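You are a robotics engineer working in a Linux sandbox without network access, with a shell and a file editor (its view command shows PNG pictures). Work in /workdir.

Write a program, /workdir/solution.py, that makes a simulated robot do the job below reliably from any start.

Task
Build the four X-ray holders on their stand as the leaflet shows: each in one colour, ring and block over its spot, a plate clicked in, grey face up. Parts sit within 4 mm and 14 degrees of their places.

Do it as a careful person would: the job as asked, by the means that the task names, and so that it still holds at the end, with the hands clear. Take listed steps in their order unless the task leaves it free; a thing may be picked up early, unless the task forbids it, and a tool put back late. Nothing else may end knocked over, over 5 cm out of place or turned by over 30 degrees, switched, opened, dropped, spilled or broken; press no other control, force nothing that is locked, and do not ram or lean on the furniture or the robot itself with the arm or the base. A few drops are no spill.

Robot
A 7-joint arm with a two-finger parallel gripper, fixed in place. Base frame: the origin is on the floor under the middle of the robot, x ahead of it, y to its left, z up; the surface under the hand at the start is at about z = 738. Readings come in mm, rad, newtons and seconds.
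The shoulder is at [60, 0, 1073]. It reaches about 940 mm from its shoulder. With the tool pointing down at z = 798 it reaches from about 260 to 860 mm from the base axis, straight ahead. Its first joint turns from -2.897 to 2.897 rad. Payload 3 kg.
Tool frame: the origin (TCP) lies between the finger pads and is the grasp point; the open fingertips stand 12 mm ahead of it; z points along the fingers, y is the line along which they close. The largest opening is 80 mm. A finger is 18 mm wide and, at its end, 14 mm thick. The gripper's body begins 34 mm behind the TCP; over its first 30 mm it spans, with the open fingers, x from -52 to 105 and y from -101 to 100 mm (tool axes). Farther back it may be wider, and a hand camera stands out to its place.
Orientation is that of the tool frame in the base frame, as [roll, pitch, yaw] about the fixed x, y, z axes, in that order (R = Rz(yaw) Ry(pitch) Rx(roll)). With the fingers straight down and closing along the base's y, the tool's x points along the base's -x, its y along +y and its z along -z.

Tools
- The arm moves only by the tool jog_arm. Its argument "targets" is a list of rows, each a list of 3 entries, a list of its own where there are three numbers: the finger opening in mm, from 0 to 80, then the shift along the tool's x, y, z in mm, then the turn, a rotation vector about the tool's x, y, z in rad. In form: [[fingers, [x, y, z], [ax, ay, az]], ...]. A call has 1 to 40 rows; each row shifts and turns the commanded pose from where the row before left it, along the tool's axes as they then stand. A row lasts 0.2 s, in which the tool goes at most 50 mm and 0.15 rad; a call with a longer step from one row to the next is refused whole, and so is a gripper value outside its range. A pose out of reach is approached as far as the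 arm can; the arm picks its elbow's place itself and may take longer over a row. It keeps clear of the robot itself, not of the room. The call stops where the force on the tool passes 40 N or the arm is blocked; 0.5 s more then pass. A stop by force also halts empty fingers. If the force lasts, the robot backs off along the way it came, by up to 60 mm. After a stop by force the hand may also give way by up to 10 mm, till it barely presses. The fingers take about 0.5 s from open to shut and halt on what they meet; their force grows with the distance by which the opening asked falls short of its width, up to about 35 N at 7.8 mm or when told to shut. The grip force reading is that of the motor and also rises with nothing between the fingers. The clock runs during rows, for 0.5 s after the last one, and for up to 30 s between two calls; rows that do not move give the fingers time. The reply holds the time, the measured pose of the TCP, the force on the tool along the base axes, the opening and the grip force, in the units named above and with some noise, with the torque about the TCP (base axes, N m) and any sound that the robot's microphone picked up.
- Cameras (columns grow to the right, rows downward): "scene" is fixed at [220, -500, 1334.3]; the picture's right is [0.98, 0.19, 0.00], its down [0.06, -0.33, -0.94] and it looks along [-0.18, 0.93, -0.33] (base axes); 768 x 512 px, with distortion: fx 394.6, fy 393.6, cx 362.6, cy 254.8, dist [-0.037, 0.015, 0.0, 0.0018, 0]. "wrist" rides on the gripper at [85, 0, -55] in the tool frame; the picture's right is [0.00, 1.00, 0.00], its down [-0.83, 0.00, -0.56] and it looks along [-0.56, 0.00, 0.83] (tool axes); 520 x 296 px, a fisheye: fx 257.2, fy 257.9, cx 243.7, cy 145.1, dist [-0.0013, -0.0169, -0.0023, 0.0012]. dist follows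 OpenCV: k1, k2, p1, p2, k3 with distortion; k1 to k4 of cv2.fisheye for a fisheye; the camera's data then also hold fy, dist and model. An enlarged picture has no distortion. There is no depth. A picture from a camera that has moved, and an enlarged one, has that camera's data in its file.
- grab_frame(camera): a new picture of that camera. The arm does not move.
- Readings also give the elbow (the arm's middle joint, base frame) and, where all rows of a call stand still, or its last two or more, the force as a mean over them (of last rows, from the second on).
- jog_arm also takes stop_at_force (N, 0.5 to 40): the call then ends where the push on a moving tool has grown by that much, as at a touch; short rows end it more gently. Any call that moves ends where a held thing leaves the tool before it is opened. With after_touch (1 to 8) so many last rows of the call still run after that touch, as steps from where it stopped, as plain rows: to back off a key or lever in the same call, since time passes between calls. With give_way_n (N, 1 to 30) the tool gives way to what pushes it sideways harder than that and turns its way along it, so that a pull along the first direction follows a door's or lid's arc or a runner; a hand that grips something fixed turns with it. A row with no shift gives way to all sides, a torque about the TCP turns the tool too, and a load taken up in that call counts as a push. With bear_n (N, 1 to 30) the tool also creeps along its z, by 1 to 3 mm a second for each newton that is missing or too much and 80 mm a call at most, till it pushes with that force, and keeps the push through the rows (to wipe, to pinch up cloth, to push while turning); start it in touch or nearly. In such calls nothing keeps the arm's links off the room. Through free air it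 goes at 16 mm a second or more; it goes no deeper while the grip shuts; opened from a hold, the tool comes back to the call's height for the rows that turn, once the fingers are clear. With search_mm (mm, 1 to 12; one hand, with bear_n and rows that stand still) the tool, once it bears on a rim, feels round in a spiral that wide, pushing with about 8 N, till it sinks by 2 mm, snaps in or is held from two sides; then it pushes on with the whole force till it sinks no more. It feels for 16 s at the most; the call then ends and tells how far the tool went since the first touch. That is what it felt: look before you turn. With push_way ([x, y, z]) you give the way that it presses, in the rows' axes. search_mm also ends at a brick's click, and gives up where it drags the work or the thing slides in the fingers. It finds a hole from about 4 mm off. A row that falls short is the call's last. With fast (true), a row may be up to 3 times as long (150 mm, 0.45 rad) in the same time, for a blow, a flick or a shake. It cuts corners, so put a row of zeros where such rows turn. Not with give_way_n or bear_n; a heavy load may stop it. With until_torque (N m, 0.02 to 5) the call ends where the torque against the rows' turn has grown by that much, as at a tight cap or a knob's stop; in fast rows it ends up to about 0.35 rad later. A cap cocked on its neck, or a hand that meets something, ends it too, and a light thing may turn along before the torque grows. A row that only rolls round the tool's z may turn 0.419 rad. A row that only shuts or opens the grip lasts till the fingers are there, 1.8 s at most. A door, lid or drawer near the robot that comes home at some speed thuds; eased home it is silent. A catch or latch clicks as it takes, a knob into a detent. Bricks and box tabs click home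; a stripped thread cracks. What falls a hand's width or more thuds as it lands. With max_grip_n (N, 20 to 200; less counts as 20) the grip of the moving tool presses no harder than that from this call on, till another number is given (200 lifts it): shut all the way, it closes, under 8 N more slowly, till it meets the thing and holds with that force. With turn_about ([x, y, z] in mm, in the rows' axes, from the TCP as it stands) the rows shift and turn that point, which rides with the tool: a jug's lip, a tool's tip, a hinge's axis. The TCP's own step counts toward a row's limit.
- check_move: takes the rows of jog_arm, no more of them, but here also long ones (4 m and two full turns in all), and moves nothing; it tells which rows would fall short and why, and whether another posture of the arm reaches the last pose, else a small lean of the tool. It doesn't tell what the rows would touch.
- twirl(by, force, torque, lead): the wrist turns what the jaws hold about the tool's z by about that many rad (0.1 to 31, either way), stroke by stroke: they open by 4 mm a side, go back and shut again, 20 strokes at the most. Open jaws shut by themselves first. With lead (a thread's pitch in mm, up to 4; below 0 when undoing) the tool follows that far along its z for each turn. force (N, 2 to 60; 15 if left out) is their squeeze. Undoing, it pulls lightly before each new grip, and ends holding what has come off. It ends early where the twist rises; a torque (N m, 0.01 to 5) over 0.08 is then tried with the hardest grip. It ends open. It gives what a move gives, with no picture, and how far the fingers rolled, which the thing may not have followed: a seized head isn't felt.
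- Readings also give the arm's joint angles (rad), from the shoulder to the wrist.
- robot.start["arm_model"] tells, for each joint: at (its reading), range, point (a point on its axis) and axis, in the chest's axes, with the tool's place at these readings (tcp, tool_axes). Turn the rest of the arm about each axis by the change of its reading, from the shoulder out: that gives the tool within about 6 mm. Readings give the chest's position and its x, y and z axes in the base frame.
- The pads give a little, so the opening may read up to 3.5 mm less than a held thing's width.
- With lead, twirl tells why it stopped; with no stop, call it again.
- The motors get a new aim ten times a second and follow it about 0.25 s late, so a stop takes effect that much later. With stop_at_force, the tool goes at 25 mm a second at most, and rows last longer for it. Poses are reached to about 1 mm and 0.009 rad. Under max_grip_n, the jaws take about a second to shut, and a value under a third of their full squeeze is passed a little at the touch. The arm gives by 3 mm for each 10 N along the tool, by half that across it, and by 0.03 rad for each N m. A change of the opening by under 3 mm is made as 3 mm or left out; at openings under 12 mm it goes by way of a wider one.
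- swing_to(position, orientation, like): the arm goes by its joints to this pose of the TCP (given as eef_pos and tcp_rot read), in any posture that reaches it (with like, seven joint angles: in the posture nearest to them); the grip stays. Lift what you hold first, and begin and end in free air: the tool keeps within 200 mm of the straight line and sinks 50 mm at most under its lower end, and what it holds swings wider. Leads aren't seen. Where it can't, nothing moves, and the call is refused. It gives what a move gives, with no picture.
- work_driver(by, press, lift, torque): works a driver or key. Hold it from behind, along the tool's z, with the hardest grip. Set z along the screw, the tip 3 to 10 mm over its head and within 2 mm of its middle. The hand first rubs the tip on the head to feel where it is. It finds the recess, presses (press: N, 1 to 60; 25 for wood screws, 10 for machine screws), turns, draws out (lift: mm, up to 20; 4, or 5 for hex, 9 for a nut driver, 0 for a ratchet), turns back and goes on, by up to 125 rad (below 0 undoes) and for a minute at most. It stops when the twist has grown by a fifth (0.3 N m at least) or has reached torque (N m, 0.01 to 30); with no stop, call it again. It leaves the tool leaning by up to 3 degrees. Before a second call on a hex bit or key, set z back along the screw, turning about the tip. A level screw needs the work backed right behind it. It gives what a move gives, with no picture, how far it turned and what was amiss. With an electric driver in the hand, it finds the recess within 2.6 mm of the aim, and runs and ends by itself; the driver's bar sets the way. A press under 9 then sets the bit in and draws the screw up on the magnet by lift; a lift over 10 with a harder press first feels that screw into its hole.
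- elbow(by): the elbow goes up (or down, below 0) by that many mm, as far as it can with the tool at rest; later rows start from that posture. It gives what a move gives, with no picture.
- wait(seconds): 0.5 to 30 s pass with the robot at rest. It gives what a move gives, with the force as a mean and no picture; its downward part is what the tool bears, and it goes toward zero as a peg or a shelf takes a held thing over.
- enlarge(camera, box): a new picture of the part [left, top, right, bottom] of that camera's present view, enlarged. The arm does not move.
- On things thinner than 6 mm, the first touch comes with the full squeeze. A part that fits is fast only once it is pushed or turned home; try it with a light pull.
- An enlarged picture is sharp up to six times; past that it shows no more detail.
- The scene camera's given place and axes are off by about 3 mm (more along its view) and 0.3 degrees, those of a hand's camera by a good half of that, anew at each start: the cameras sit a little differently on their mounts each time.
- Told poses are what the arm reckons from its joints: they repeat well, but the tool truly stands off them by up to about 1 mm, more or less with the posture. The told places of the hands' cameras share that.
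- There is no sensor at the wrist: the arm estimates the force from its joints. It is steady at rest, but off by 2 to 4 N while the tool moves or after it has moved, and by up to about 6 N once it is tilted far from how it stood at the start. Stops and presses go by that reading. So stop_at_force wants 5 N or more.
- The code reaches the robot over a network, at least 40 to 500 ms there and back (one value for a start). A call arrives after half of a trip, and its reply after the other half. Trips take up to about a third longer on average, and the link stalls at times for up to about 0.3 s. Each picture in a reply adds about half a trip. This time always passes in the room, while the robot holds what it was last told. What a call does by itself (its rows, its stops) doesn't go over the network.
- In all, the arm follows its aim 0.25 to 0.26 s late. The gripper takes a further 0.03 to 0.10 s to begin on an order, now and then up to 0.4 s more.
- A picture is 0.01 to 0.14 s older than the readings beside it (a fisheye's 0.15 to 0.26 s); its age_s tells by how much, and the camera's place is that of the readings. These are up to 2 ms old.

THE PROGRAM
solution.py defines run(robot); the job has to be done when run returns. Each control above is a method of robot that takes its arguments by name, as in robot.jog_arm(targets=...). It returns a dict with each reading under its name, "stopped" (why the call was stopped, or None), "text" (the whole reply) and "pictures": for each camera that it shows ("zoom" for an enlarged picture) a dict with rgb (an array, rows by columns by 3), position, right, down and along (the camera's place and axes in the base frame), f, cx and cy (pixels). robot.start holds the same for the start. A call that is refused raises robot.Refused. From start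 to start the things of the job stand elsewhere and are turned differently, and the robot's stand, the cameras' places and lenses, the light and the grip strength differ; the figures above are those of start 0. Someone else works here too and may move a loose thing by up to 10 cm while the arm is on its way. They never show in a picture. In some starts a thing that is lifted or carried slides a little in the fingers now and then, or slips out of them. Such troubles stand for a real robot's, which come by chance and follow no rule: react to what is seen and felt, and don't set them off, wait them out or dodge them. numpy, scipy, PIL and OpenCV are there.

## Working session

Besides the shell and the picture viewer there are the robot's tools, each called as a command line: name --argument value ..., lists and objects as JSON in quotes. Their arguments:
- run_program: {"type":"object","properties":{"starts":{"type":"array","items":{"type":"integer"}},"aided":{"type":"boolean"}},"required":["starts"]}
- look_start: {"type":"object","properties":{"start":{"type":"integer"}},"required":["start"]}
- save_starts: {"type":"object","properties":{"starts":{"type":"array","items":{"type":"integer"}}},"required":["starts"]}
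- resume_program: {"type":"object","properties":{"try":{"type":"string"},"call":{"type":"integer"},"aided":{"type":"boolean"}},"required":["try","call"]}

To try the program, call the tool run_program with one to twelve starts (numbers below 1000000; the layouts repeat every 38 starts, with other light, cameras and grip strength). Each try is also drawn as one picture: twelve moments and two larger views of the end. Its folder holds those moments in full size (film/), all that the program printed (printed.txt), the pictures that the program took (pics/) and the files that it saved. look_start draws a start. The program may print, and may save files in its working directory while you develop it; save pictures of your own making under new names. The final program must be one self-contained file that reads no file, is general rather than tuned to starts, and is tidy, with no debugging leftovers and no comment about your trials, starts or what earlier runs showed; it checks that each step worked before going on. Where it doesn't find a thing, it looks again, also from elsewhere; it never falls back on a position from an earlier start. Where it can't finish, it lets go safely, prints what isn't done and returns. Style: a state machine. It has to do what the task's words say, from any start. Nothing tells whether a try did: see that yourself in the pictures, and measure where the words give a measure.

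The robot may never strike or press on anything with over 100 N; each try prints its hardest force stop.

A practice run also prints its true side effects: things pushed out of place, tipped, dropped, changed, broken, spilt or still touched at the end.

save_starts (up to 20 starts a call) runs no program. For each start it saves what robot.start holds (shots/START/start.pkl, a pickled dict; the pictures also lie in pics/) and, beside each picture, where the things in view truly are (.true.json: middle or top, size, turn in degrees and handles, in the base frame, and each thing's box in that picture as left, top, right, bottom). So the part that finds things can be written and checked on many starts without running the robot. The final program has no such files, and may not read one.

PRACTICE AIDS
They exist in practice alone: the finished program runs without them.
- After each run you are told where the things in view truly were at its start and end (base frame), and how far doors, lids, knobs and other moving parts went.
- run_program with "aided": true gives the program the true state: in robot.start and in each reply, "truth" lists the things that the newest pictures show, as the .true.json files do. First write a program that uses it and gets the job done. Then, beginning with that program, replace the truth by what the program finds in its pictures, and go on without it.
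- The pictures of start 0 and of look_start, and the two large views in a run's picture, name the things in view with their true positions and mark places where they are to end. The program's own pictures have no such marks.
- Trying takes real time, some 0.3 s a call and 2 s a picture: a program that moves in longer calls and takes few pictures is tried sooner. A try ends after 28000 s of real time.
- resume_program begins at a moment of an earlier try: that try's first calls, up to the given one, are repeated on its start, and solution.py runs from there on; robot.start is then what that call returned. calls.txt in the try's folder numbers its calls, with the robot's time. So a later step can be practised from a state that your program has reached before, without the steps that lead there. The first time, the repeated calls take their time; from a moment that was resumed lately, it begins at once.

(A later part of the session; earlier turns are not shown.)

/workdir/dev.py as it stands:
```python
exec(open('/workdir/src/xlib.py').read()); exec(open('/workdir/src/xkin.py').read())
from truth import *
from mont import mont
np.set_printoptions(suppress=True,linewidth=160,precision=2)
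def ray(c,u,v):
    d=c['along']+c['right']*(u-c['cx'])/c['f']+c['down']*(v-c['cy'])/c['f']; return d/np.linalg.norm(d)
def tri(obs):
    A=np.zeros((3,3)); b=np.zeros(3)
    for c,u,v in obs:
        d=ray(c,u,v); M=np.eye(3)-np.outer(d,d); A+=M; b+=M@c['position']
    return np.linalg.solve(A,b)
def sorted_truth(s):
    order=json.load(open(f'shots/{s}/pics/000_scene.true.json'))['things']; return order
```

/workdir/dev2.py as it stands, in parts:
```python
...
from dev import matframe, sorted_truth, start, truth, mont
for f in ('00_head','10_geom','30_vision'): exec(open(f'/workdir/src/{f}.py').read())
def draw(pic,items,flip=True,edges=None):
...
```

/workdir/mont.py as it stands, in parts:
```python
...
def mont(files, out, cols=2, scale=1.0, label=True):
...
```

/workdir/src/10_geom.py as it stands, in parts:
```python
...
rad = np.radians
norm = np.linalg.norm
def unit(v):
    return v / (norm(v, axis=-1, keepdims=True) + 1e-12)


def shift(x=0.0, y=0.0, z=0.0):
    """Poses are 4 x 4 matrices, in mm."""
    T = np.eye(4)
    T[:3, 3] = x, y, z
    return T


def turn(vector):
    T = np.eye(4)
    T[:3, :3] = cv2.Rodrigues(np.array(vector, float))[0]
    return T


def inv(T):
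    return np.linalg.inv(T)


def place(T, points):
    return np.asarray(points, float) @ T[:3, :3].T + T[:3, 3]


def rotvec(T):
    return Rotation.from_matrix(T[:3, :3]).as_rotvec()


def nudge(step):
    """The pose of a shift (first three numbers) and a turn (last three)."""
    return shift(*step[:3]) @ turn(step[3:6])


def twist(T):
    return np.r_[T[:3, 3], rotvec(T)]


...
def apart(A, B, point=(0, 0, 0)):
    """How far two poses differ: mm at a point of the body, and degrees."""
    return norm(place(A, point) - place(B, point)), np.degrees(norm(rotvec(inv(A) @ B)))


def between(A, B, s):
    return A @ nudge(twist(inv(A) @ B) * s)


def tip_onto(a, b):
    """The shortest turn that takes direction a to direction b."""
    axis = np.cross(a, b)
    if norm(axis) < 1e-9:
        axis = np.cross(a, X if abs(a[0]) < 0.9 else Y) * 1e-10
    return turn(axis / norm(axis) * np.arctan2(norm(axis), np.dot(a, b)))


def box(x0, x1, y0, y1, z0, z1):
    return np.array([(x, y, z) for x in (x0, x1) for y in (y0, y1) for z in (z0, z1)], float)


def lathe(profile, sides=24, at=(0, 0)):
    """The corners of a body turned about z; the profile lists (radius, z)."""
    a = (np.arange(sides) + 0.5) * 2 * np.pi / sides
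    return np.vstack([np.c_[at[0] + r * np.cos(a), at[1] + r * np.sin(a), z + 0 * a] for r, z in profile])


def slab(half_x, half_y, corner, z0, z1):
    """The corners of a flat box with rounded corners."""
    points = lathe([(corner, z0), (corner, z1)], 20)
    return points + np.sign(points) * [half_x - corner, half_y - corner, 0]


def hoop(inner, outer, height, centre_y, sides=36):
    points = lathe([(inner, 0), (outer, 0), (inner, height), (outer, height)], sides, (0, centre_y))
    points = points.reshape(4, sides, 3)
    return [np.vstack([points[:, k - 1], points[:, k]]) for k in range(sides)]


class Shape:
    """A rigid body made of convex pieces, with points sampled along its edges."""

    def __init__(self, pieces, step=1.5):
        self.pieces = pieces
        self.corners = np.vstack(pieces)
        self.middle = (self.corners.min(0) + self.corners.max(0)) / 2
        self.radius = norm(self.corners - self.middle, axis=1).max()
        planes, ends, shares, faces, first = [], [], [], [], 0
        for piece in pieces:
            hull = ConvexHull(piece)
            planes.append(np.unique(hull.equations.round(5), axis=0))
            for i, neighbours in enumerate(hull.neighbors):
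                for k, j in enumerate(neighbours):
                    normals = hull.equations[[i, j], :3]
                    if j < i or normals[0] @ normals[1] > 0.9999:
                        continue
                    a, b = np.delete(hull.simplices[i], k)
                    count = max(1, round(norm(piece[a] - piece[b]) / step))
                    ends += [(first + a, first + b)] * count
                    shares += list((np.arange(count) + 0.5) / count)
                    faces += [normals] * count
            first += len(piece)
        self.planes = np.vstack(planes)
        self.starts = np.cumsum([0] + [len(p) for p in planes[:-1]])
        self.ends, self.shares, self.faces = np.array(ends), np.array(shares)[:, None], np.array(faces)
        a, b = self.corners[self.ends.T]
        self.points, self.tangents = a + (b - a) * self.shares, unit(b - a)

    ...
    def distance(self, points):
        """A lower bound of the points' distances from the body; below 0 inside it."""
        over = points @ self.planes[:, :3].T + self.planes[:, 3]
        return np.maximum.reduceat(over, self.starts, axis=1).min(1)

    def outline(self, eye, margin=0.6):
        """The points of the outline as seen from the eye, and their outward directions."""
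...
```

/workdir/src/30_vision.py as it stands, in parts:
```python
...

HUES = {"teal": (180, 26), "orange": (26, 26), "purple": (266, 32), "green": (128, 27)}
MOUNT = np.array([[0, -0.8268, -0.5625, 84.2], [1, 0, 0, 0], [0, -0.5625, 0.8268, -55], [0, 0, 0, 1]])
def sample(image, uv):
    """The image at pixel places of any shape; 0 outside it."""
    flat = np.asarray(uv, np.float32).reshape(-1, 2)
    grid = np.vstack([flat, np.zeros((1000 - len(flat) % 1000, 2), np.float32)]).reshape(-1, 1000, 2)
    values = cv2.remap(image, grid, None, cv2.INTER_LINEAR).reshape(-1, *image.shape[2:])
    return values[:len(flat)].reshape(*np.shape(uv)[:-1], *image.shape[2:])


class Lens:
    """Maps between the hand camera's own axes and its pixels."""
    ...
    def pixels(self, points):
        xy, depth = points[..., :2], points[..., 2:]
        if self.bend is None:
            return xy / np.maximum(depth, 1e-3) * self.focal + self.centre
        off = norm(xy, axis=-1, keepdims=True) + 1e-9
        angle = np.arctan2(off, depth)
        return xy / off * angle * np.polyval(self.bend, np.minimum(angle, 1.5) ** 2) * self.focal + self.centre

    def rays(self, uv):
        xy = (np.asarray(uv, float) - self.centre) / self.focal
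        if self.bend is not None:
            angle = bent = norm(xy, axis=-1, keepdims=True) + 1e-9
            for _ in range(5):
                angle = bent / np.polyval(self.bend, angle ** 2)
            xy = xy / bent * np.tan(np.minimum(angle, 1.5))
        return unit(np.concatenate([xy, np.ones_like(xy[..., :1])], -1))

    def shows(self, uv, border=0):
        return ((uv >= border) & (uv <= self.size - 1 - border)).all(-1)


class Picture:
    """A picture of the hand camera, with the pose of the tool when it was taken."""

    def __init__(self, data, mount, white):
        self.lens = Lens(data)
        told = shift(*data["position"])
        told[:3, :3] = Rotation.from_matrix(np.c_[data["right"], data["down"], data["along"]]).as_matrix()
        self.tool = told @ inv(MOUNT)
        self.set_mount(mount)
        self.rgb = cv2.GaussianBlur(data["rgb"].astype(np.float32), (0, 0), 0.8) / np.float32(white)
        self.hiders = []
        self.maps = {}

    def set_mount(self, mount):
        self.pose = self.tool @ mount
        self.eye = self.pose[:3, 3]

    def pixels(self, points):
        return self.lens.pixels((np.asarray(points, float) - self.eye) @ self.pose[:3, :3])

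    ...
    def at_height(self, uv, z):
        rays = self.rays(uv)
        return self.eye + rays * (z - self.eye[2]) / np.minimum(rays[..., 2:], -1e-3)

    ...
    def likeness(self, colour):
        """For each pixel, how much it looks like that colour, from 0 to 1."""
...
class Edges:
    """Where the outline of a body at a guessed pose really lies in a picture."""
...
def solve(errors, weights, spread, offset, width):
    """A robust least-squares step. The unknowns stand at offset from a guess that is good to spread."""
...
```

View /workdir/tmp/a.png

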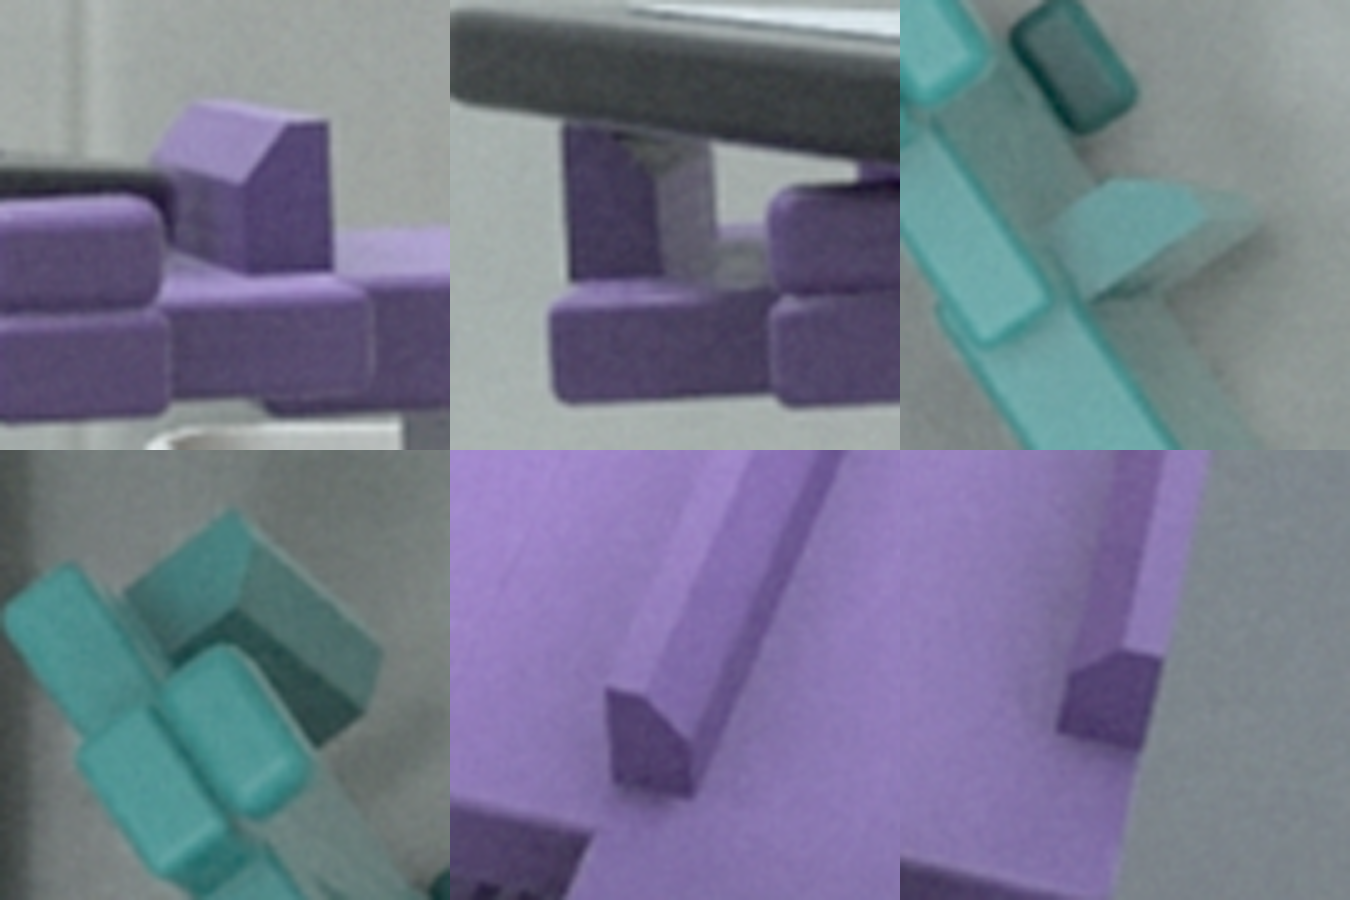

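```bash
cd /workdir; python3 - <<'E'
s=open('src/10_geom.py').read()
s=s.replace("def __init__(self, pieces, step=1.5):","def __init__(self, pieces, step=1.5, per_edge=1):").replace("count = max(1, round(","count = max(per_edge, round(")
s=s.replace('''class Shape:
''','''def skin(pieces, step):
    """Points on the faces of convex pieces, about a step apart."""
    points = list(pieces)
    for piece in pieces:
        for a, b, c in piece[ConvexHull(piece).simplices]:
            s, t = np.meshgrid(*(np.linspace(0, 1, int(1.5 * norm(e - a) / step) + 2) for e in (b, c)))
            inside = s + t <= 1
            points.append(a + np.outer(s[inside], b - a) + np.outer(t[inside], c - a))
    points = np.vstack(points)
    return points[np.unique((points / step).round(), axis=0, return_index=True)[1]]


def sphere(count):
    """Directions spread evenly all round."""
    z = (np.arange(count) + 0.5) / count * 2 - 1
    a = np.arange(count) * np.pi * (3 - 5 ** 0.5)
    return np.c_[np.sqrt(1 - z * z) * np.cos(a), np.sqrt(1 - z * z) * np.sin(a), z]


class Shape:
''')
s=s.replace('''def between(''','''def angle(a, b):
    """Degrees between unit vectors."""
    return np.degrees(np.arccos(np.clip(np.sum(a * b, -1), -1, 1)))


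def between(''')
open('src/10_geom.py','w').write(s)
s=open('src/30_vision.py').read()
s=s.replace("angle = np.arctan2(off, depth)","ray = np.arctan2(off, depth)").replace("xy / off * angle * np.polyval(self.bend, np.minimum(angle, 1.5) ** 2)","xy / off * ray * np.polyval(self.bend, np.minimum(ray, 1.5) ** 2)").replace("angle = bent = norm","ray = bent = norm").replace("angle = bent / np.polyval(self.bend, angle ** 2)","ray = bent / np.polyval(self.bend, ray ** 2)").replace("np.tan(np.minimum(angle, 1.5))","np.tan(np.minimum(ray, 1.5))")
s=s.replace('"purple": (266, 32)','"purple": (272, 28)')
open('src/30_vision.py','w').write(s)
E
cat > src/00_head.py <<'E'
"""Builds the four X-ray holders on their stand: arms, then rings, then blocks, then plates.

The hand camera finds each part by fitting its outline. Once the stand is found, all poses are in
the mat's frame: origin on the mat under the middle of the socket row, x along that row to the
right, y away from the robot, z up. Lengths are in mm.
"""

import enum
import itertools
from collections import namedtuple

import cv2
import numpy as np
from scipy.spatial import ConvexHull, cKDTree
from scipy.spatial.transform import Rotation

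E
cat > src/20_model.py <<'E'
# ---------------------------------------------------------------- the hand, the mat and the parts

def prism(profile, half_width):
    """The corners of a body drawn along y; the profile lists (x, z)."""
    return np.array([(x, y, z) for x, z in profile for y in (-half_width, half_width)], float)


PAD_MIDDLE = 3.0
FINGER = Shape([box(-9, 9, 0, 14.5, -6, 12),
                np.vstack([box(-9.5, 9.5, 8, 15, -7, -6), box(-11, 11, 12, 26, -34, -22)])], step=5)
PALM = Shape([prism([(-19, -34), (19, -34), (-22, -42), (22, -42), (-32, -115), (32, -115)], 103),
              box(-52, -28, -17, 17, -82, -46),
              prism([(78, -65), (97, -51), (111, -72), (92, -85)], 14),
              prism([(28, -90), (32, -101), (83, -66), (88, -77)], 6),
              box(-45, 45, -90, 45, -165, -108),
              lathe([(55, -270), (55, -160)], 8)], step=20)

BENCH_Z, STAND_Z, SOCKET_Z, ARM_TOP_Z = -10.0, 14.0, 49.7, 139.0
SOCKETS_X = (-117.0, -39.0, 39.0, 117.0)
SPOT_Y, SPOT_RADIUS = -41.0, 25.0
SOCKET = box(-7.9, 7.9, -7.9, 7.9, STAND_Z, SOCKET_Z)
SPOT = lathe([(SPOT_RADIUS, STAND_Z - 0.05), (SPOT_RADIUS, STAND_Z)], 48, (0, SPOT_Y))
STATIONS = [Shape([SOCKET + x * X, SPOT + x * X], step=2.5) for x in SOCKETS_X]
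ARM_CUPS = [np.array([x, y, 0.0]) for y in (-208, -133) for x in (-115, -50)]
PLATE_RESTS = [np.array([x, y, 0.0]) for y in (-213, -133) for x in (40, 115)]
PEGS = [np.array([x, -118, 0.0]) for x in (-285, -205, 205, 285)]
FIXTURES = Shape([box(-8, 8, -8, 8, 0, 22.5) + at for at in ARM_CUPS]
                 + [box(-10, 10, -15, 15, 0, 8.8) + at for at in PLATE_RESTS]
                 + [box(-2, 2, -2, 2, 0, 28) + at for at in PEGS]
                 + [SOCKET + x * X for x in SOCKETS_X], step=20)
LEAFLET_ZONE = np.vstack([box(-205, 250, 62, 64, -10, -9), box(-205, 250, 208, 240, 262, 263)])
TUB_ZONE = box(-590, -238, 56, 200, -10, 95)
FIXED_POINTS = np.vstack([skin(FIXTURES.pieces, 4), skin([LEAFLET_ZONE, TUB_ZONE], 12)])
WALL_X = 570.0


def ground(points, margin=0.0):
    """The height of the bench, mat or stand under the points."""
    x, y = np.abs(points[..., 0]) - margin, points[..., 1]
    on_mat = (x < 337.5) & (np.abs(y + 113.5) - margin < 158.5)
    on_stand = (x < 155) & (np.abs(y + 28.5) - margin < 46)
    return np.where(on_stand, STAND_Z, np.where(on_mat, 0.0, BENCH_Z))


Grasp = namedtuple("Grasp", "tool width opening cost final")
Rest = namedtuple("Rest", "down tipping")


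class Kind:
    """One kind of part: its shape, how it can lie and be held, and where it belongs.

    looks lists the shapes seen in pictures, each with its colour (None for the holder's own).
    seat is its place over the socket's foot; it enters lead mm above that and is let go at
    release mm above it. grips lists (pad's middle, closing axis, width, cost, leans): a grip is
    good for mounting where the hand leans toward the robot by an angle in that range of degrees.
    """

    def __init__(self, name, pieces, looks, weight_at, folds, seat, lead, release, grips):
        self.name, self.looks, self.weight_at = name, looks, np.array(weight_at, float)
        self.seat, self.lead, self.release = shift(*seat), lead, release
        self.solid = Shape(pieces, step=6)
        self.fine, self.coarse = skin(pieces, 1.4), skin(pieces, 4)
        self.symmetries = [turn(Z * 2 * np.pi * k / folds) for k in range(folds)]
        self.rests = sorted(self.find_rests(), key=lambda rest: rest.down[2])
        self.grasps = [grasp for grip in grips for grasp in self.find_grasps(*grip)]

    def find_rests(self):
        """The faces that it can lie on, each with the angle by which it tips back onto it."""
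        corners = self.solid.corners - self.weight_at
        for plane in np.unique(ConvexHull(corners).equations.round(4), axis=0):
            down, height = unit(plane[:3]), -plane[3]
            face = place(tip_onto(down, Z), corners[corners @ down > height - 0.05])[:, :2]
            room = -ConvexHull(face, qhull_options="QJ").equations[:, 2].max()
            tipping = np.degrees(np.arctan2(room, height))
            if tipping > 7:
                yield Rest(down, tipping)

    def find_grasps(self, point, closing, width, cost, leans):
        for side, lean, back in itertools.product((1, -1), range(-180, 180, 6), (0, 2, 4, 6)):
            y = -side * np.asarray(closing, float)
            axes = np.eye(4)
            axes[:3, :3] = np.c_[np.cross(y, -Z), y, -Z]
            tool = shift(*point) @ axes @ turn(-Y * rad(lean)) @ shift(z=-PAD_MIDDLE - back)
            points = place(inv(tool), self.coarse)
            opening = min(width + 14, 80)
            if min(finger_room(points, w) for w in (width + 2, opening)) < 0.7 or PALM.distance(points).min() < 4:
                continue
            final = bool(leans) and side == 1 and leans[0] <= lean <= leans[2]
            yield Grasp(tool, width, opening, cost + 2 * back + (0.3 * abs(lean - leans[1]) if final else 0), final)


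def finger_room(points, opening):
    """The distance of points (in tool axes) from the fingers."""
    return FINGER.distance(np.c_[points[:, 0], np.abs(points[:, 1]) - opening / 2, points[:, 2]]).min(initial=99)


def arm_kind():
    collar = lathe([(4.3, 40.9), (5.7, 41.5), (6.35, 43), (6.35, 51.8), (5.7, 53.3), (4.3, 53.9)])
    shaft = np.vstack([box(-1.9, 1.9, -1.9, 1.9, 0, 123), box(-1, 1, -1, 1, 124, 125)])
    looks = [(Shape([collar], step=0.7, per_edge=2), None), (Shape([shaft], step=2.5, per_edge=6), "metal")]
    grips = [((0, 0, z), X, 4, (112 - z) / 4, (-20, 18, 96)) for z in (112, 96, 80, 68)]
    grips.append(((0, 0, 47.5), X, 13, 5, None))
    return Kind("arm", [collar, shaft], looks, (0, 0, 60), 4, (0, 0, STAND_Z), SOCKET_Z - STAND_Z, 0, grips)


def ring_kind():
    pieces = hoop(26.15, 31.05, 6, -36) + [box(-5.9, 5.9, -6, 6, 0, 18)]
    grips = [((0, 1.5, 16.5), X, 12, 0, (-12, 12, 36)), ((0, 4, 9), X, 12, 4, None)]
    for a in rad(np.arange(-240, 61, 30)):
        way = np.array([np.cos(a), np.sin(a), 0])
        grips.append((28.6 * way + [0, -36, 6], way, 5, 3, None))
        grips.append((28.6 * way + [0, -36, 2], way, 5, 3, None))
    return Kind("ring", pieces, [(Shape(pieces, step=2), None)], (0, -25, 4.7), 1,
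                (0, 0, 67.5), ARM_TOP_Z - 67.5, 25, grips)


def block_kind():
    low, top = 30.35, 33.0
    pieces = [box(-10.95, 10.95, -5.9, 5.9, 0, top), box(-10.95, 10.95, -12.5, -5, low, top),
              box(-15, 15, -22.9, -11.5, low, top), box(-15, 15, -60.5, -49.1, low, top)]
    for s in (-1, 1):
        pieces.append(box(10 * s, 15 * s, -50, -22, low, top))
        pieces.append(np.array([(x, -36 + s * y, top + z) for x in (-9.05, 9.05)
                                for y, z in ((24.5, 0), (24.5, 4.8), (23.2, 4.8), (21.9, 2.8), (21.9, 0))]))
        for y in (-51.5, -20.5):
            pieces.append(box(14 * s, 19.45 * s, y - 2.4, y + 2.4, low, top))
            pieces.append(box(17.1 * s, 19.45 * s, y - 2.4, y + 2.4, top, top + 3))
    grips = [((0, 2, 24), X, 22, 0, (-30, 6, 24)), ((0, 0, 10), X, 22, 2, None), ((0, -36, 31.5), X, 30, 6, None)]
    grips += [((x, 0, 10), Y, 12, 2, None) for x in (-4, 4)]
    grips += [((x, -27.3, 31), Y, 66.5, 4, None) for x in (-5, 5)]
    return Kind("block", pieces, [(Shape(pieces), None)], (0, -10.5, 21), 1, (0, 0, 117), ARM_TOP_Z - 117, 0, grips)


def plate_kind():
    sleeve = slab(16.5, 21.5, 5, -1.5, 1.5)
    looks = [(Shape([slab(12.1, 17.1, 3.2, 1.5, 1.55)], step=0.7), "label")]
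    grips = [((0, 0, 3.5), X, 33, 0, (-6, 0, 24)), ((0, 0, -3.5), X, 33, 0, None)]
    grips += [((0, y, z), X, 33, 2, None) for y in (-12, 12) for z in (-5, 5)]
    grips += [((0, 0, z), Y, 43, 3, None) for z in (-5, 5)]
    return Kind("plate", [sleeve], looks, (0, 0, 0), 2, (0, -36, 151.5), 5, 0, grips)


ARM, RING, BLOCK, PLATE = STEPS = arm_kind(), ring_kind(), block_kind(), plate_kind()


class Part:
    """A part of the set, and what is known of it now."""

    def __init__(self, kind, colour, socket_x):
        self.kind, self.colour = kind, colour
        self.seat = shift(socket_x) @ kind.seat
        self.looks = [(shape, own or colour) for shape, own in kind.looks]
        self.pose = None
        self.done = False
        self.tries = 0

    def __str__(self):
        return f"{self.colour} holder's {self.kind.name}"

    def middle(self):
        return place(self.pose, self.kind.solid.middle)


E
cat > src/32_fit.py <<'E'
Fit = namedtuple("Fit", "pose share length")
WIDE, NARROW = (7, 5, 3.5, 2.5, 1.5, 1, 0.7), (2.5, 1.5, 1, 0.7, 0.5)
LOOSE = (6, 6, 6, 0.3, 0.3, 0.3)


def merit(found):
    """The length of outline that was matched, less what was not."""
    return found.length * (2.5 * found.share - 1.5)


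def trace(pictures, looks, pose, reach):
    return [Edges(picture, shape, colour, pose, reach) for picture in pictures for shape, colour in looks]


def trust(edges):
    return np.concatenate([0.2 * e.found * min(1, e.scale / 3) ** 2 for e in edges])


def judge(edges, pose):
    """How much of the outline in view lies on an edge."""
    good = np.concatenate([(e.found > 0) & (np.abs(e.errors(pose)) < 0.4 + 0.7 / e.scale) for e in edges])
    return Fit(pose, good.sum() / max(len(good), 40), len(good))


def fit(pictures, looks, pose, spread=LOOSE, reaches=WIDE, frame=None):
    """Fits a body's outline to the pictures. Its pose may be off by spread along and about frame's axes."""
    frame = shift(*place(pose, looks[0][0].middle)) if frame is None else frame
    within, offset = inv(frame) @ pose, np.zeros(6)

    def errors(step):
        moved = frame @ nudge(offset + step) @ within
        return np.concatenate([e.errors(moved) for e in edges])

    for reach in reaches:
        edges = trace(pictures, looks, pose, reach)
        offset += solve(errors, trust(edges), np.array(spread, float), offset, reach / 2)
        pose = frame @ nudge(offset) @ within
    return judge(edges, pose)


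def fit_mount(pictures, looks, pose):
    """Fits the level stand and the camera's true place on the hand to pictures from all sides."""
    spread, offset = np.array([20, 20, 20, 0.001, 0.001, 0.1, 2, 2, 2.5, 0.004, 0.004, 0.004]), np.zeros(12)

    def errors(step):
        stand, camera = pose @ nudge((offset + step)[:6]), inv(nudge(offset[6:])) @ nudge((offset + step)[6:])
        return np.concatenate([e.errors(stand, camera) for e in edges])

    for reach in WIDE:
        edges = trace(pictures, looks, pose @ nudge(offset[:6]), reach)
        offset += solve(errors, trust(edges), spread, offset, reach / 2)
        for picture in pictures:
            picture.set_mount(MOUNT @ nudge(offset[6:]))
    return judge(edges, pose @ nudge(offset[:6])), MOUNT @ nudge(offset[6:])


# ---------------------------------------------------------------- searching the pictures

def plane_grid(frame, half, cell):
    """A square grid of points in the frame's x-y plane."""
    x, y = np.meshgrid(*[np.arange(-round(half / cell), round(half / cell) + 1) * cell] * 2)
    return place(frame, np.stack([x, y, 0 * x], -1))


def guess_stand(picture, height):
    """The stand's pose and its colours from left to right, by the row of four spots."""
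    cell = 4.0
    grid = plane_grid(shift(*picture.at_height(picture.lens.centre, height)), 500, cell)
    off = norm(plane_grid(np.eye(4), 36, cell), axis=-1)
    spot, round_it = off < SPOT_RADIUS - 3, (off > SPOT_RADIUS + 4) & (off < 37)
    kernel = np.float32(spot / spot.sum() - round_it / round_it.sum())
    maps = {c: cv2.filter2D(sample(picture.likeness(c), picture.pixels(grid)), -1, kernel) for c in HUES}
    peaks = []
    for score in maps.values():
        rows, columns = np.nonzero((score > 0.3) & (score >= cv2.dilate(score, np.ones((9, 9)))))
        peaks += list(grid[rows, columns])
    best, guess = 1.6, None
    for (a, b), (i, j) in itertools.product(itertools.permutations(peaks, 2), itertools.combinations(SOCKETS_X, 2)):
        if abs(norm(b - a) / (j - i) - 1) > 0.15 or np.cross(b - a, a)[2] < 0:
            continue
        spots = np.array([a + (b - a) * (x - i) / (j - i) for x in SOCKETS_X])
        scores = {c: sample(score, (spots - grid[0, 0])[:, :2] / cell) for c, score in maps.items()}
        for colours in itertools.permutations(HUES):
            total = sum(scores[c][k] for k, c in enumerate(colours))
            if total > best:
                middle = picture.eye + (spots.mean(0) - picture.eye) * (j - i) / norm(b - a)
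                pose = shift(*middle) @ tip_onto(X, unit(b - a)) @ shift(0, -SPOT_Y, -STAND_Z)
                best, guess = total, (pose, colours)
    return guess


def cover(picture, bodies):
    """The pixels that the bodies take up."""
    mask = np.zeros(picture.rgb.shape[:2], np.uint8)
    for shape, pose in bodies:
        for piece in shape.pieces:
            uv = picture.pixels(place(pose, piece))
            if np.abs(uv).max() < 1e4:
                cv2.fillConvexPoly(mask, cv2.convexHull(uv.round().astype(np.int32)), 1)
    return cv2.dilate(mask, np.ones((5, 5), np.uint8)) > 0


def on_bench(points):
    """Whether points lie over the open part of the bench."""
    x, y, z = np.moveaxis(points, -1, 0)
    behind = ((np.abs(x - 22) < 215) & (y > 75 + 0.5 * z)) | ((x < -250) & (y > 80))
    return (np.abs(x) < WALL_X) & (y > -345) & (y < 340) & ~behind


def blobs(picture, colour, known, height, areas):
    """The middles of the patches of a colour that no known body explains, if they lie at that height."""
    mask = np.uint8((picture.likeness(colour) > 0.5) & ~known)
    count, labels = cv2.connectedComponents(cv2.dilate(mask, np.ones((5, 5), np.uint8)))
    sizes = np.bincount(labels[mask > 0], minlength=count)
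    for label in np.argsort(-sizes)[:8]:
        if sizes[label] > 20:
            uv = np.argwhere((labels == label) & (mask > 0)).mean(0)[::-1]
            point = picture.at_height(uv, height)
            rays = picture.rays([uv, uv + [1, 0], uv + [0, 1]])
            area = sizes[label] * norm(np.cross(*(rays[1:] - rays[0]))) * norm(point - picture.eye) ** 2
            if on_bench(point) and areas[0] < area < areas[1]:
                yield point


def guess_by_shape(picture, part, known, point):
    """The poses near a point in which a ring or block best fills the patch of its colour."""
    cell, kind = 2.0, part.kind
    facing = shift(*point) @ tip_onto(Z, unit(point - picture.eye))
    half = round((kind.solid.radius + 4) / cell)
    grid = plane_grid(facing, half * cell + 40, cell)
    worth = np.where(known, 0, 2 * picture.likeness(part.colour) - 1).astype(np.float32)
    seen = sample(worth, picture.pixels(grid))
    downs = [(rest.down, 1.1) for rest in kind.rests] + [(-Z, 1.1)] + [(down, 1.0) for down in sphere(70)]
    guesses = []
    for down, favour in downs:
        lying = tip_onto(down, -Z) @ shift(*-kind.solid.middle)
        for yaw in rad(np.arange(0, 360, 15)):
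            pose = turn(Z * yaw) @ lying
            columns, rows = ((place(pose, kind.fine) @ facing[:3, :2]) / cell + half).round().astype(int).T
            shadow = np.zeros((2 * half + 1,) * 2, np.float32)
            shadow[rows, columns] = 1
            shadow *= cv2.blur(shadow, (3, 3)) ** 3
            _, score, _, (column, row) = cv2.minMaxLoc(cv2.matchTemplate(seen, shadow, cv2.TM_CCORR))
            guesses.append((score * favour, shift(*grid[row + half, column + half]) @ pose))
    guesses.sort(key=lambda guess: -guess[0])
    chosen = []
    for score, pose in guesses[:80]:
        if score > max(25, 0.7 * guesses[0][0]) and all(apart(pose, other)[1] > 24 for other in chosen):
            chosen.append(pose)
    return chosen[:8]


def guess_lying_arm(picture, collar):
    """The poses of an arm with its collar at that point, by the straight edges of its shaft."""
    along = np.r_[np.arange(4, 38, 2.0), np.arange(58, 122, 2.0)] - 47.4
    guesses = []
    for slope, yaw in itertools.product(rad([-3.5, -14, 8, 20, 35, 55]), rad(np.arange(0, 360, 1.0))):
        way = np.array([np.cos(yaw) * np.cos(slope), np.sin(yaw) * np.cos(slope), np.sin(slope)])
        across = unit(np.cross(way, collar - picture.eye))
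        strips = collar + along[:, None, None] * way + np.array([-3.8, -1, 1, 3.8])[:, None] * across
        light = np.log(sample(picture.rgb, picture.pixels(strips)).mean(-1) + 10)
        contrast = np.minimum(np.abs(light[:, 1:3] - light[:, :1]), np.abs(light[:, 1:3] - light[:, 3:])).max(1)
        score = np.minimum(contrast, 0.15).mean() - 0.01 * abs(slope + 0.06)
        guesses.append((score, shift(*collar) @ tip_onto(Z, way) @ shift(z=-47.4)))
    chosen = []
    for score, pose in sorted(guesses, key=lambda guess: -guess[0])[:60]:
        if all(angle(pose[:3, 2], other[:3, 2]) > 10 for other in chosen):
            chosen.append(square_up(pose))
    return chosen[:5]


def square_up(pose):
    """An arm's pose rolled so that its sides are upright, as the fingers will take them."""
    pose = pose.copy()
    pose[:3, 0] = unit(np.cross(Z, pose[:3, 2]))
    pose[:3, 1] = np.cross(pose[:3, 2], pose[:3, 0])
    return pose


def guess_plates(picture, known, height):
    """The poses at that height where a plate shows: a light face in a dark rim, or a dark back."""
    cell = 1.5
    corners = picture.at_height(np.array([(0, 0), (0, 1), (1, 0), (1, 1), (0.5, 0.5)]) * picture.lens.size, height)
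    grid = plane_grid(shift(*corners[-1]), np.clip(np.abs(corners - corners[-1]).max(), 60, 330), cell)
    uv = picture.pixels(grid)
    light = np.log(sample(picture.rgb, uv).mean(-1) + 10)
    free = on_bench(grid) & picture.lens.shows(uv, 10) & (sample(np.float32(known), uv) < 0.5)
    patch = plane_grid(np.eye(4), 33, cell)
    guesses = []
    for flip in (0, np.pi):
        scores, yaws = [], rad(np.arange(0, 180, 10))
        for yaw in yaws:
            x, y, _ = np.moveaxis(np.abs(place(turn(-Z * yaw), patch)), -1, 0)
            out = np.maximum(x - 16.5, y - 21.5)
            face, rim, round_it = (cv2.filter2D(light, -1, np.float32(zone / zone.sum()))
                                   for zone in (out < -5.5, np.abs(out + 2) < 1.3, np.abs(out - 3) < 1.5))
            scores.append(free * (round_it - np.maximum(face, rim) if flip else np.minimum(face - rim, 4 * (round_it - rim))))
        score, best = np.max(scores, 0), np.argmax(scores, 0)
        peaks = np.argwhere((score > 0.15) & (score >= cv2.dilate(score, np.ones((25, 25)))))
        for row, column in sorted(peaks, key=lambda peak: -score[tuple(peak)])[:5]:
            guesses.append(shift(*grid[row, column]) @ turn(Z * yaws[best[row, column]]) @ turn(Y * flip))
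    return guesses


E
cat > src/40_arm.py <<'E'
# ---------------------------------------------------------------- the robot

LINKS = np.array([[60, 0, 1073], [0, 0, 0], [0, 0, 316], [82.5, 0, 0], [-82.5, 0, 384], [0, 0, 0], [-88, 0, 207.0]])
JOINTS_LOW = np.array([-2.7, -1.6, -1.2, 0.72, -2.0, -0.42, -3.52])
JOINTS_HIGH = np.array([2.7, 1.6, 1.2, 2.9, 2.0, 3.0, 1.95])
SURFACE_Z = 738.0
POINTING_DOWN = turn(Y * np.pi)


class Setback(Exception):
    """A step did not go as planned."""


def forward(joints):
    """For rows of joint angles: the tool's poses, and the joints' places and axes (base frame)."""
    count = len(joints)
    poses, places, axes = np.tile(np.eye(4), (count, 1, 1)), [], []
    for k, link in enumerate(LINKS):
        i, j, axis = (2, 0, 1) if k % 2 else (0, 1, 2)
        step = np.tile(shift(*link), (count, 1, 1))
        step[:, i, i] = step[:, j, j] = np.cos(joints[:, k])
        step[:, j, i], step[:, i, j] = np.sin(joints[:, k]), -np.sin(joints[:, k])
        poses = poses @ step
        places.append(poses[:, :3, 3])
        axes.append(poses[:, :3, axis])
    return poses, np.stack(places, 1), np.stack(axes, 1)


def postures(goals):
    """Joint angles with a raised elbow for tool poses (base frame), and which of them are in easy reach."""
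    wrist = goals[:, :3, 3] - 207 * goals[:, :3, 2] - LINKS[0]
    heading = np.arctan2(wrist[:, 1], wrist[:, 0])
    yaw = np.arctan2(-goals[:, 0, 1] - goals[:, 1, 0], goals[:, 1, 1] - goals[:, 0, 0])
    joints = np.tile([0, 0.5, 0, 1.7, 0, 0.95, 0], (len(goals), 1))
    joints[:, 0], joints[:, 6] = heading, (heading - yaw + 1.25 * np.pi) % (2 * np.pi) - 1.25 * np.pi
    for pull in [0.4] * 22 + [0] * 4:
        poses, places, axes = forward(joints)
        turns = Rotation.from_matrix(goals[:, :3, :3] @ poses[:, :3, :3].swapaxes(1, 2)).as_rotvec()
        error = np.c_[(goals - poses)[:, :3, 3] / 400, turns]
        slopes = np.concatenate([np.cross(axes, places[:, -1:] - places) / 400, axes], 2)
        beyond = joints - np.clip(joints, JOINTS_LOW + 0.15, JOINTS_HIGH - 0.15)
        wish = -pull * (joints * [0, 0, 1, 0, 0.5, 0, 0] + 3 * beyond)
        rest = error - np.einsum("nj,njk->nk", wish, slopes)
        step = wish + (slopes @ np.linalg.solve(slopes.swapaxes(1, 2) @ slopes + 1e-3 * np.eye(6), rest[..., None]))[..., 0]
        joints = joints + step * np.minimum(1, 0.4 / (np.abs(step).max(1, keepdims=True) + 1e-9))
    return joints, (np.abs(error).max(1) < 1e-3) & ((joints > JOINTS_LOW) & (joints < JOINTS_HIGH)).all(1)


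class Hand:
    """The robot's hand and its camera, moved by poses in the working frame."""

    def __init__(self, robot):
        self.robot = robot
        self.frame, self.mount, self.white = np.eye(4), MOUNT, np.ones(3)
        self.lens = None
        self.clicked = False
        self.read(robot.start)
        self.aim, self.opening, self.steady = self.pose, min(self.width, 80.0), True

    def work_in(self, frame):
        change = inv(frame) @ self.frame
        self.frame, self.pose, self.aim = frame, change @ self.pose, change @ self.aim

    def read(self, reply):
        pose = shift(*reply["eef_pos"])
        pose[:3, :3] = Rotation.from_euler("xyz", reply["tcp_rot"]).as_matrix()
        self.pose = inv(self.frame) @ pose
        self.joints = np.array(reply["joint angles"], float)
        self.width = reply["width"]
        self.push = reply.get("mean force", reply["force"])[2]
        self.clicked |= "click" in reply["text"]

    def call(self, control, **arguments):
        """Runs a control that moves; tells whether it ran to its end."""
        try:
            reply = getattr(self.robot, control)(**arguments)
        except self.robot.Refused as refusal:
            raise Setback(f"{control} was refused: {refusal}") from None
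        self.read(reply)
        return not reply["stopped"] and "out of reach" not in reply["text"]

    def move(self, goal, speed=200, rest=0, **options):
        """Goes straight to a pose at about that speed in mm/s; tells whether it got there unstopped."""
        length, degrees = apart(self.aim, goal)
        count = int(max(1, np.ceil(length / (0.2 * speed)), np.ceil(degrees / 7)))
        way = [between(self.aim, goal, k / count) for k in range(count + 1)] + [goal] * rest
        steps = [twist(inv(a) @ b).round(6).tolist() for a, b in zip(way, way[1:])]
        rows = [[float(self.opening), step[:3], step[3:]] for step in steps]
        arrived = all(self.call("jog_arm", targets=rows[k:k + 40], **options) for k in range(0, len(rows), 40))
        self.aim, self.steady = goal if arrived else self.pose, arrived and rest >= 2
        return arrived

    def go(self, goal, speed=200, rest=0, **options):
        """A move through free air."""
        if not self.move(goal, speed, rest, **options):
            raise Setback("the arm stopped on its way")
        length, degrees = apart(self.pose, goal)
        if length > 2 or degrees > 1:
            self.aim = self.pose

    def settle(self, goal, point=(0, 0, 0), within=0.3):
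        """Takes out what the motors leave of the way to a pose, judged at a point in tool axes."""
        for _ in range(4):
            length, degrees = apart(self.pose, goal, point)
            if length < within and degrees < 0.5:
                break
            self.aim = between(self.pose, goal, 0.25)
            self.go(goal, 50, rest=1)

    def swing(self, goal, joints):
        base = self.frame @ goal
        arrived = self.call("swing_to", position=base[:3, 3].tolist(), like=joints.tolist(),
                            orientation=Rotation.from_matrix(base[:3, :3]).as_euler("xyz").tolist())
        self.aim, self.steady = goal if arrived else self.pose, False
        if not arrived:
            raise Setback("the arm stopped on its way")

    def grip(self, opening, **options):
        self.opening = opening
        self.move(self.aim, rest=2, **options)

    def reaches(self, poses):
        return postures(self.frame @ np.reshape(poses, (-1, 4, 4)))

    def outward(self, point):
        """The level direction from the robot's shoulder to a point."""
        return unit((point - place(inv(self.frame), LINKS[0])) * [1, 1, 0])

    def bodies(self, tool):
        """The fingers and the palm as they stand now."""
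        fingers = [(FINGER, tool @ turn(Z * a) @ shift(y=self.width / 2 - 0.7)) for a in (0, np.pi)]
        return fingers + [(PALM, tool)]

    def photo(self, points=None):
        """A picture of the whole view, or an enlarged one of the part that holds the points."""
        if not self.steady:
            self.steady = self.call("wait", seconds=0.5)
        if points is None:
            data = self.robot.grab_frame(camera="wrist")["pictures"]["wrist"]
            self.lens = Lens(data)
            rgb = data["rgb"].reshape(-1, 3).astype(float)
            rgb = rgb[(rgb.min(1) > 40) & (rgb.max(1) < 250)]
            self.white = np.median(rgb / rgb.mean(1, keepdims=True), axis=0) if len(rgb) else self.white
        else:
            uv = np.clip(self.lens.pixels(place(inv(self.pose @ self.mount), points)), 0, self.lens.size)
            half = np.minimum(max(np.ptp(uv, axis=0).max() / 2, 42), self.lens.size / 2)
            middle = np.clip((uv.min(0) + uv.max(0)) / 2, half, self.lens.size - half)
            window = np.r_[middle - half, middle + half].astype(int).tolist()
            data = self.robot.enlarge(camera="wrist", box=window)["pictures"]["zoom"]
        picture = Picture(data, inv(self.frame), self.mount, self.white)
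        picture.hiders = self.bodies(picture.tool)
        return picture


E
sed -i 's/def __init__(self, data, mount, white):/def __init__(self, data, frame, mount, white):/; s/self.tool = told @ inv(MOUNT)/self.tool = frame @ told @ inv(MOUNT)/' src/30_vision.py
sed -i "s/for f in ('00_head','10_geom','30_vision'): exec(open(f'\/workdir\/src\/{f}.py').read())/import glob\nfor f in sorted(glob.glob('\/workdir\/src\/[0-7][0-9]_*.py')): exec(compile(open(f).read(),f,'exec'))/" dev2.py
cat > tmp/t.py <<'E'
import time; t=time.time()
from dev2 import *
print('load',time.time()-t,len(FIXED_POINTS))
for k in STEPS: print(k.name,len(k.fine),len(k.coarse),len(k.grasps),sum(g.final for g in k.grasps),[(r.down.round(2).tolist(),round(r.tipping)) for r in k.rests][:8])
print(PALM.distance(MOUNT[None,:3,3]))
L=[d for d in pickle.load(open('runs/007_start2/log.pkl','rb')) if 'model' not in d]
M=nudge([489.92, 525.71, 754.8,0,0,-0.6407]); mount=MOUNT@nudge([-.22,-1.22,-.16,-.0012,.0024,.002]); w=np.array([125,130,126])/127
ims=[]
for i,kind,col,z,y in ((0,ARM,'purple',58,0),(3,RING,'green',149,0),(4,RING,'green',93,0),(5,BLOCK,'purple',152,0),(6,PLATE,'purple',169,-36),(6,BLOCK,'purple',117,0)):
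    pic=Picture(L[i],inv(M),mount,w); h=Hand.__new__(Hand); h.width=L[i]['read']['width']; pic.hiders=h.bodies(pic.tool)
    if len(ims)==5: pic.hiders.append((PLATE.solid,f.pose))
    part=Part(kind,col,39); t=time.time(); f=fit([pic],part.looks,shift(39,y,z)); print(kind.name,f.pose[:3,3],np.degrees(rotvec(f.pose)),f.share,f.length,time.time()-t)
    ims.append(draw(pic,[(s,f.pose) for s,_ in part.looks]))
mont(ims,'tmp/a.png',3)
t=time.time(); print(postures((M@pic.tool)[None]),L[6]['read']['joint angles'],time.time()-t)
g=min((g for g in RING.grasps if g.final),key=lambda g:g.cost); print(g)
E
./py tmp/t.py
```

```text
load 3.3882739543914795 5558
arm 1081 68 1545 248 [([-0.71, -0.71, 0.05], 7), ([-0.71, 0.71, 0.05], 7), ([0.71, -0.71, 0.05], 7), ([0.71, 0.71, 0.05], 7), ([-1.0, 0.0, 0.06], 9), ([0.0, -1.0, 0.06], 9), ([-0.0, 1.0, 0.06], 9), ([1.0, -0.0, 0.06], 9)]
ring 2860 374 532 34 [([-0.0, -0.0, -1.0], 79), ([-0.78, 0.63, -0.0], 11), ([0.0, 1.0, 0.0], 9), ([0.78, 0.63, 0.0], 11), ([0.0, -0.19, 0.98], 27)]
block 3329 307 2482 40 [([-0.0, -0.49, -0.87], 36), ([-0.96, 0.0, -0.27], 9), ([0.96, 0.0, -0.27], 9), ([-0.94, 0.33, -0.0], 16), ([0.0, 1.0, 0.0], 34), ([0.94, 0.33, 0.0], 16), ([-0.0, 0.27, 0.96], 19)]
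plate 1630 99 3804 24 [([0.0, 0.0, -1.0], 85), ([-0.0, 0.0, 1.0], 85)]
[4.37]
arm [39.61  2.27 56.89] [ 2.12 -0.2   0.32] 0.8851351351351351 148 0.030063152313232422
ring [ 39.27   0.57 148.86] [ 5.79 -0.   -0.25] 0.9336734693877551 196 0.029108762741088867
ring [39.09 -0.16 92.79] [3.49 0.27 0.1 ] 0.8652849740932642 193 0.031221389770507812
block [ 38.84   1.25 151.35] [ 3.94 -0.1  -0.2 ] 0.9695652173913043 230 0.027133464813232422
plate [ 38.94 -36.37 166.83] [ 0.01 -0.69 -0.06] 1.0 154 0.01406240463256836
block [ 39.43  -0.38 116.58] [ 2.27 -0.08 -0.13] 0.967948717948718 156 0.024435758590698242
(array([[ 0.81,  0.39,  0.01,  1.98,  0.02,  0.6 , -0.13]]), array([ True])) [0.787, 0.386, 0.035, 1.981, 0.009, 0.6, -0.117] 0.005762815475463867
Grasp(tool=array([[ 0.  , -1.  ,  0.  ,  0.  ],
       [-0.95,  0.  ,  0.31,  0.57],
       [-0.31,  0.  , -0.95, 19.35],
       [ 0.  ,  0.  ,  0.  ,  1.  ]]), width=12, opening=26, cost=1.7999999999999998, final=True)
```

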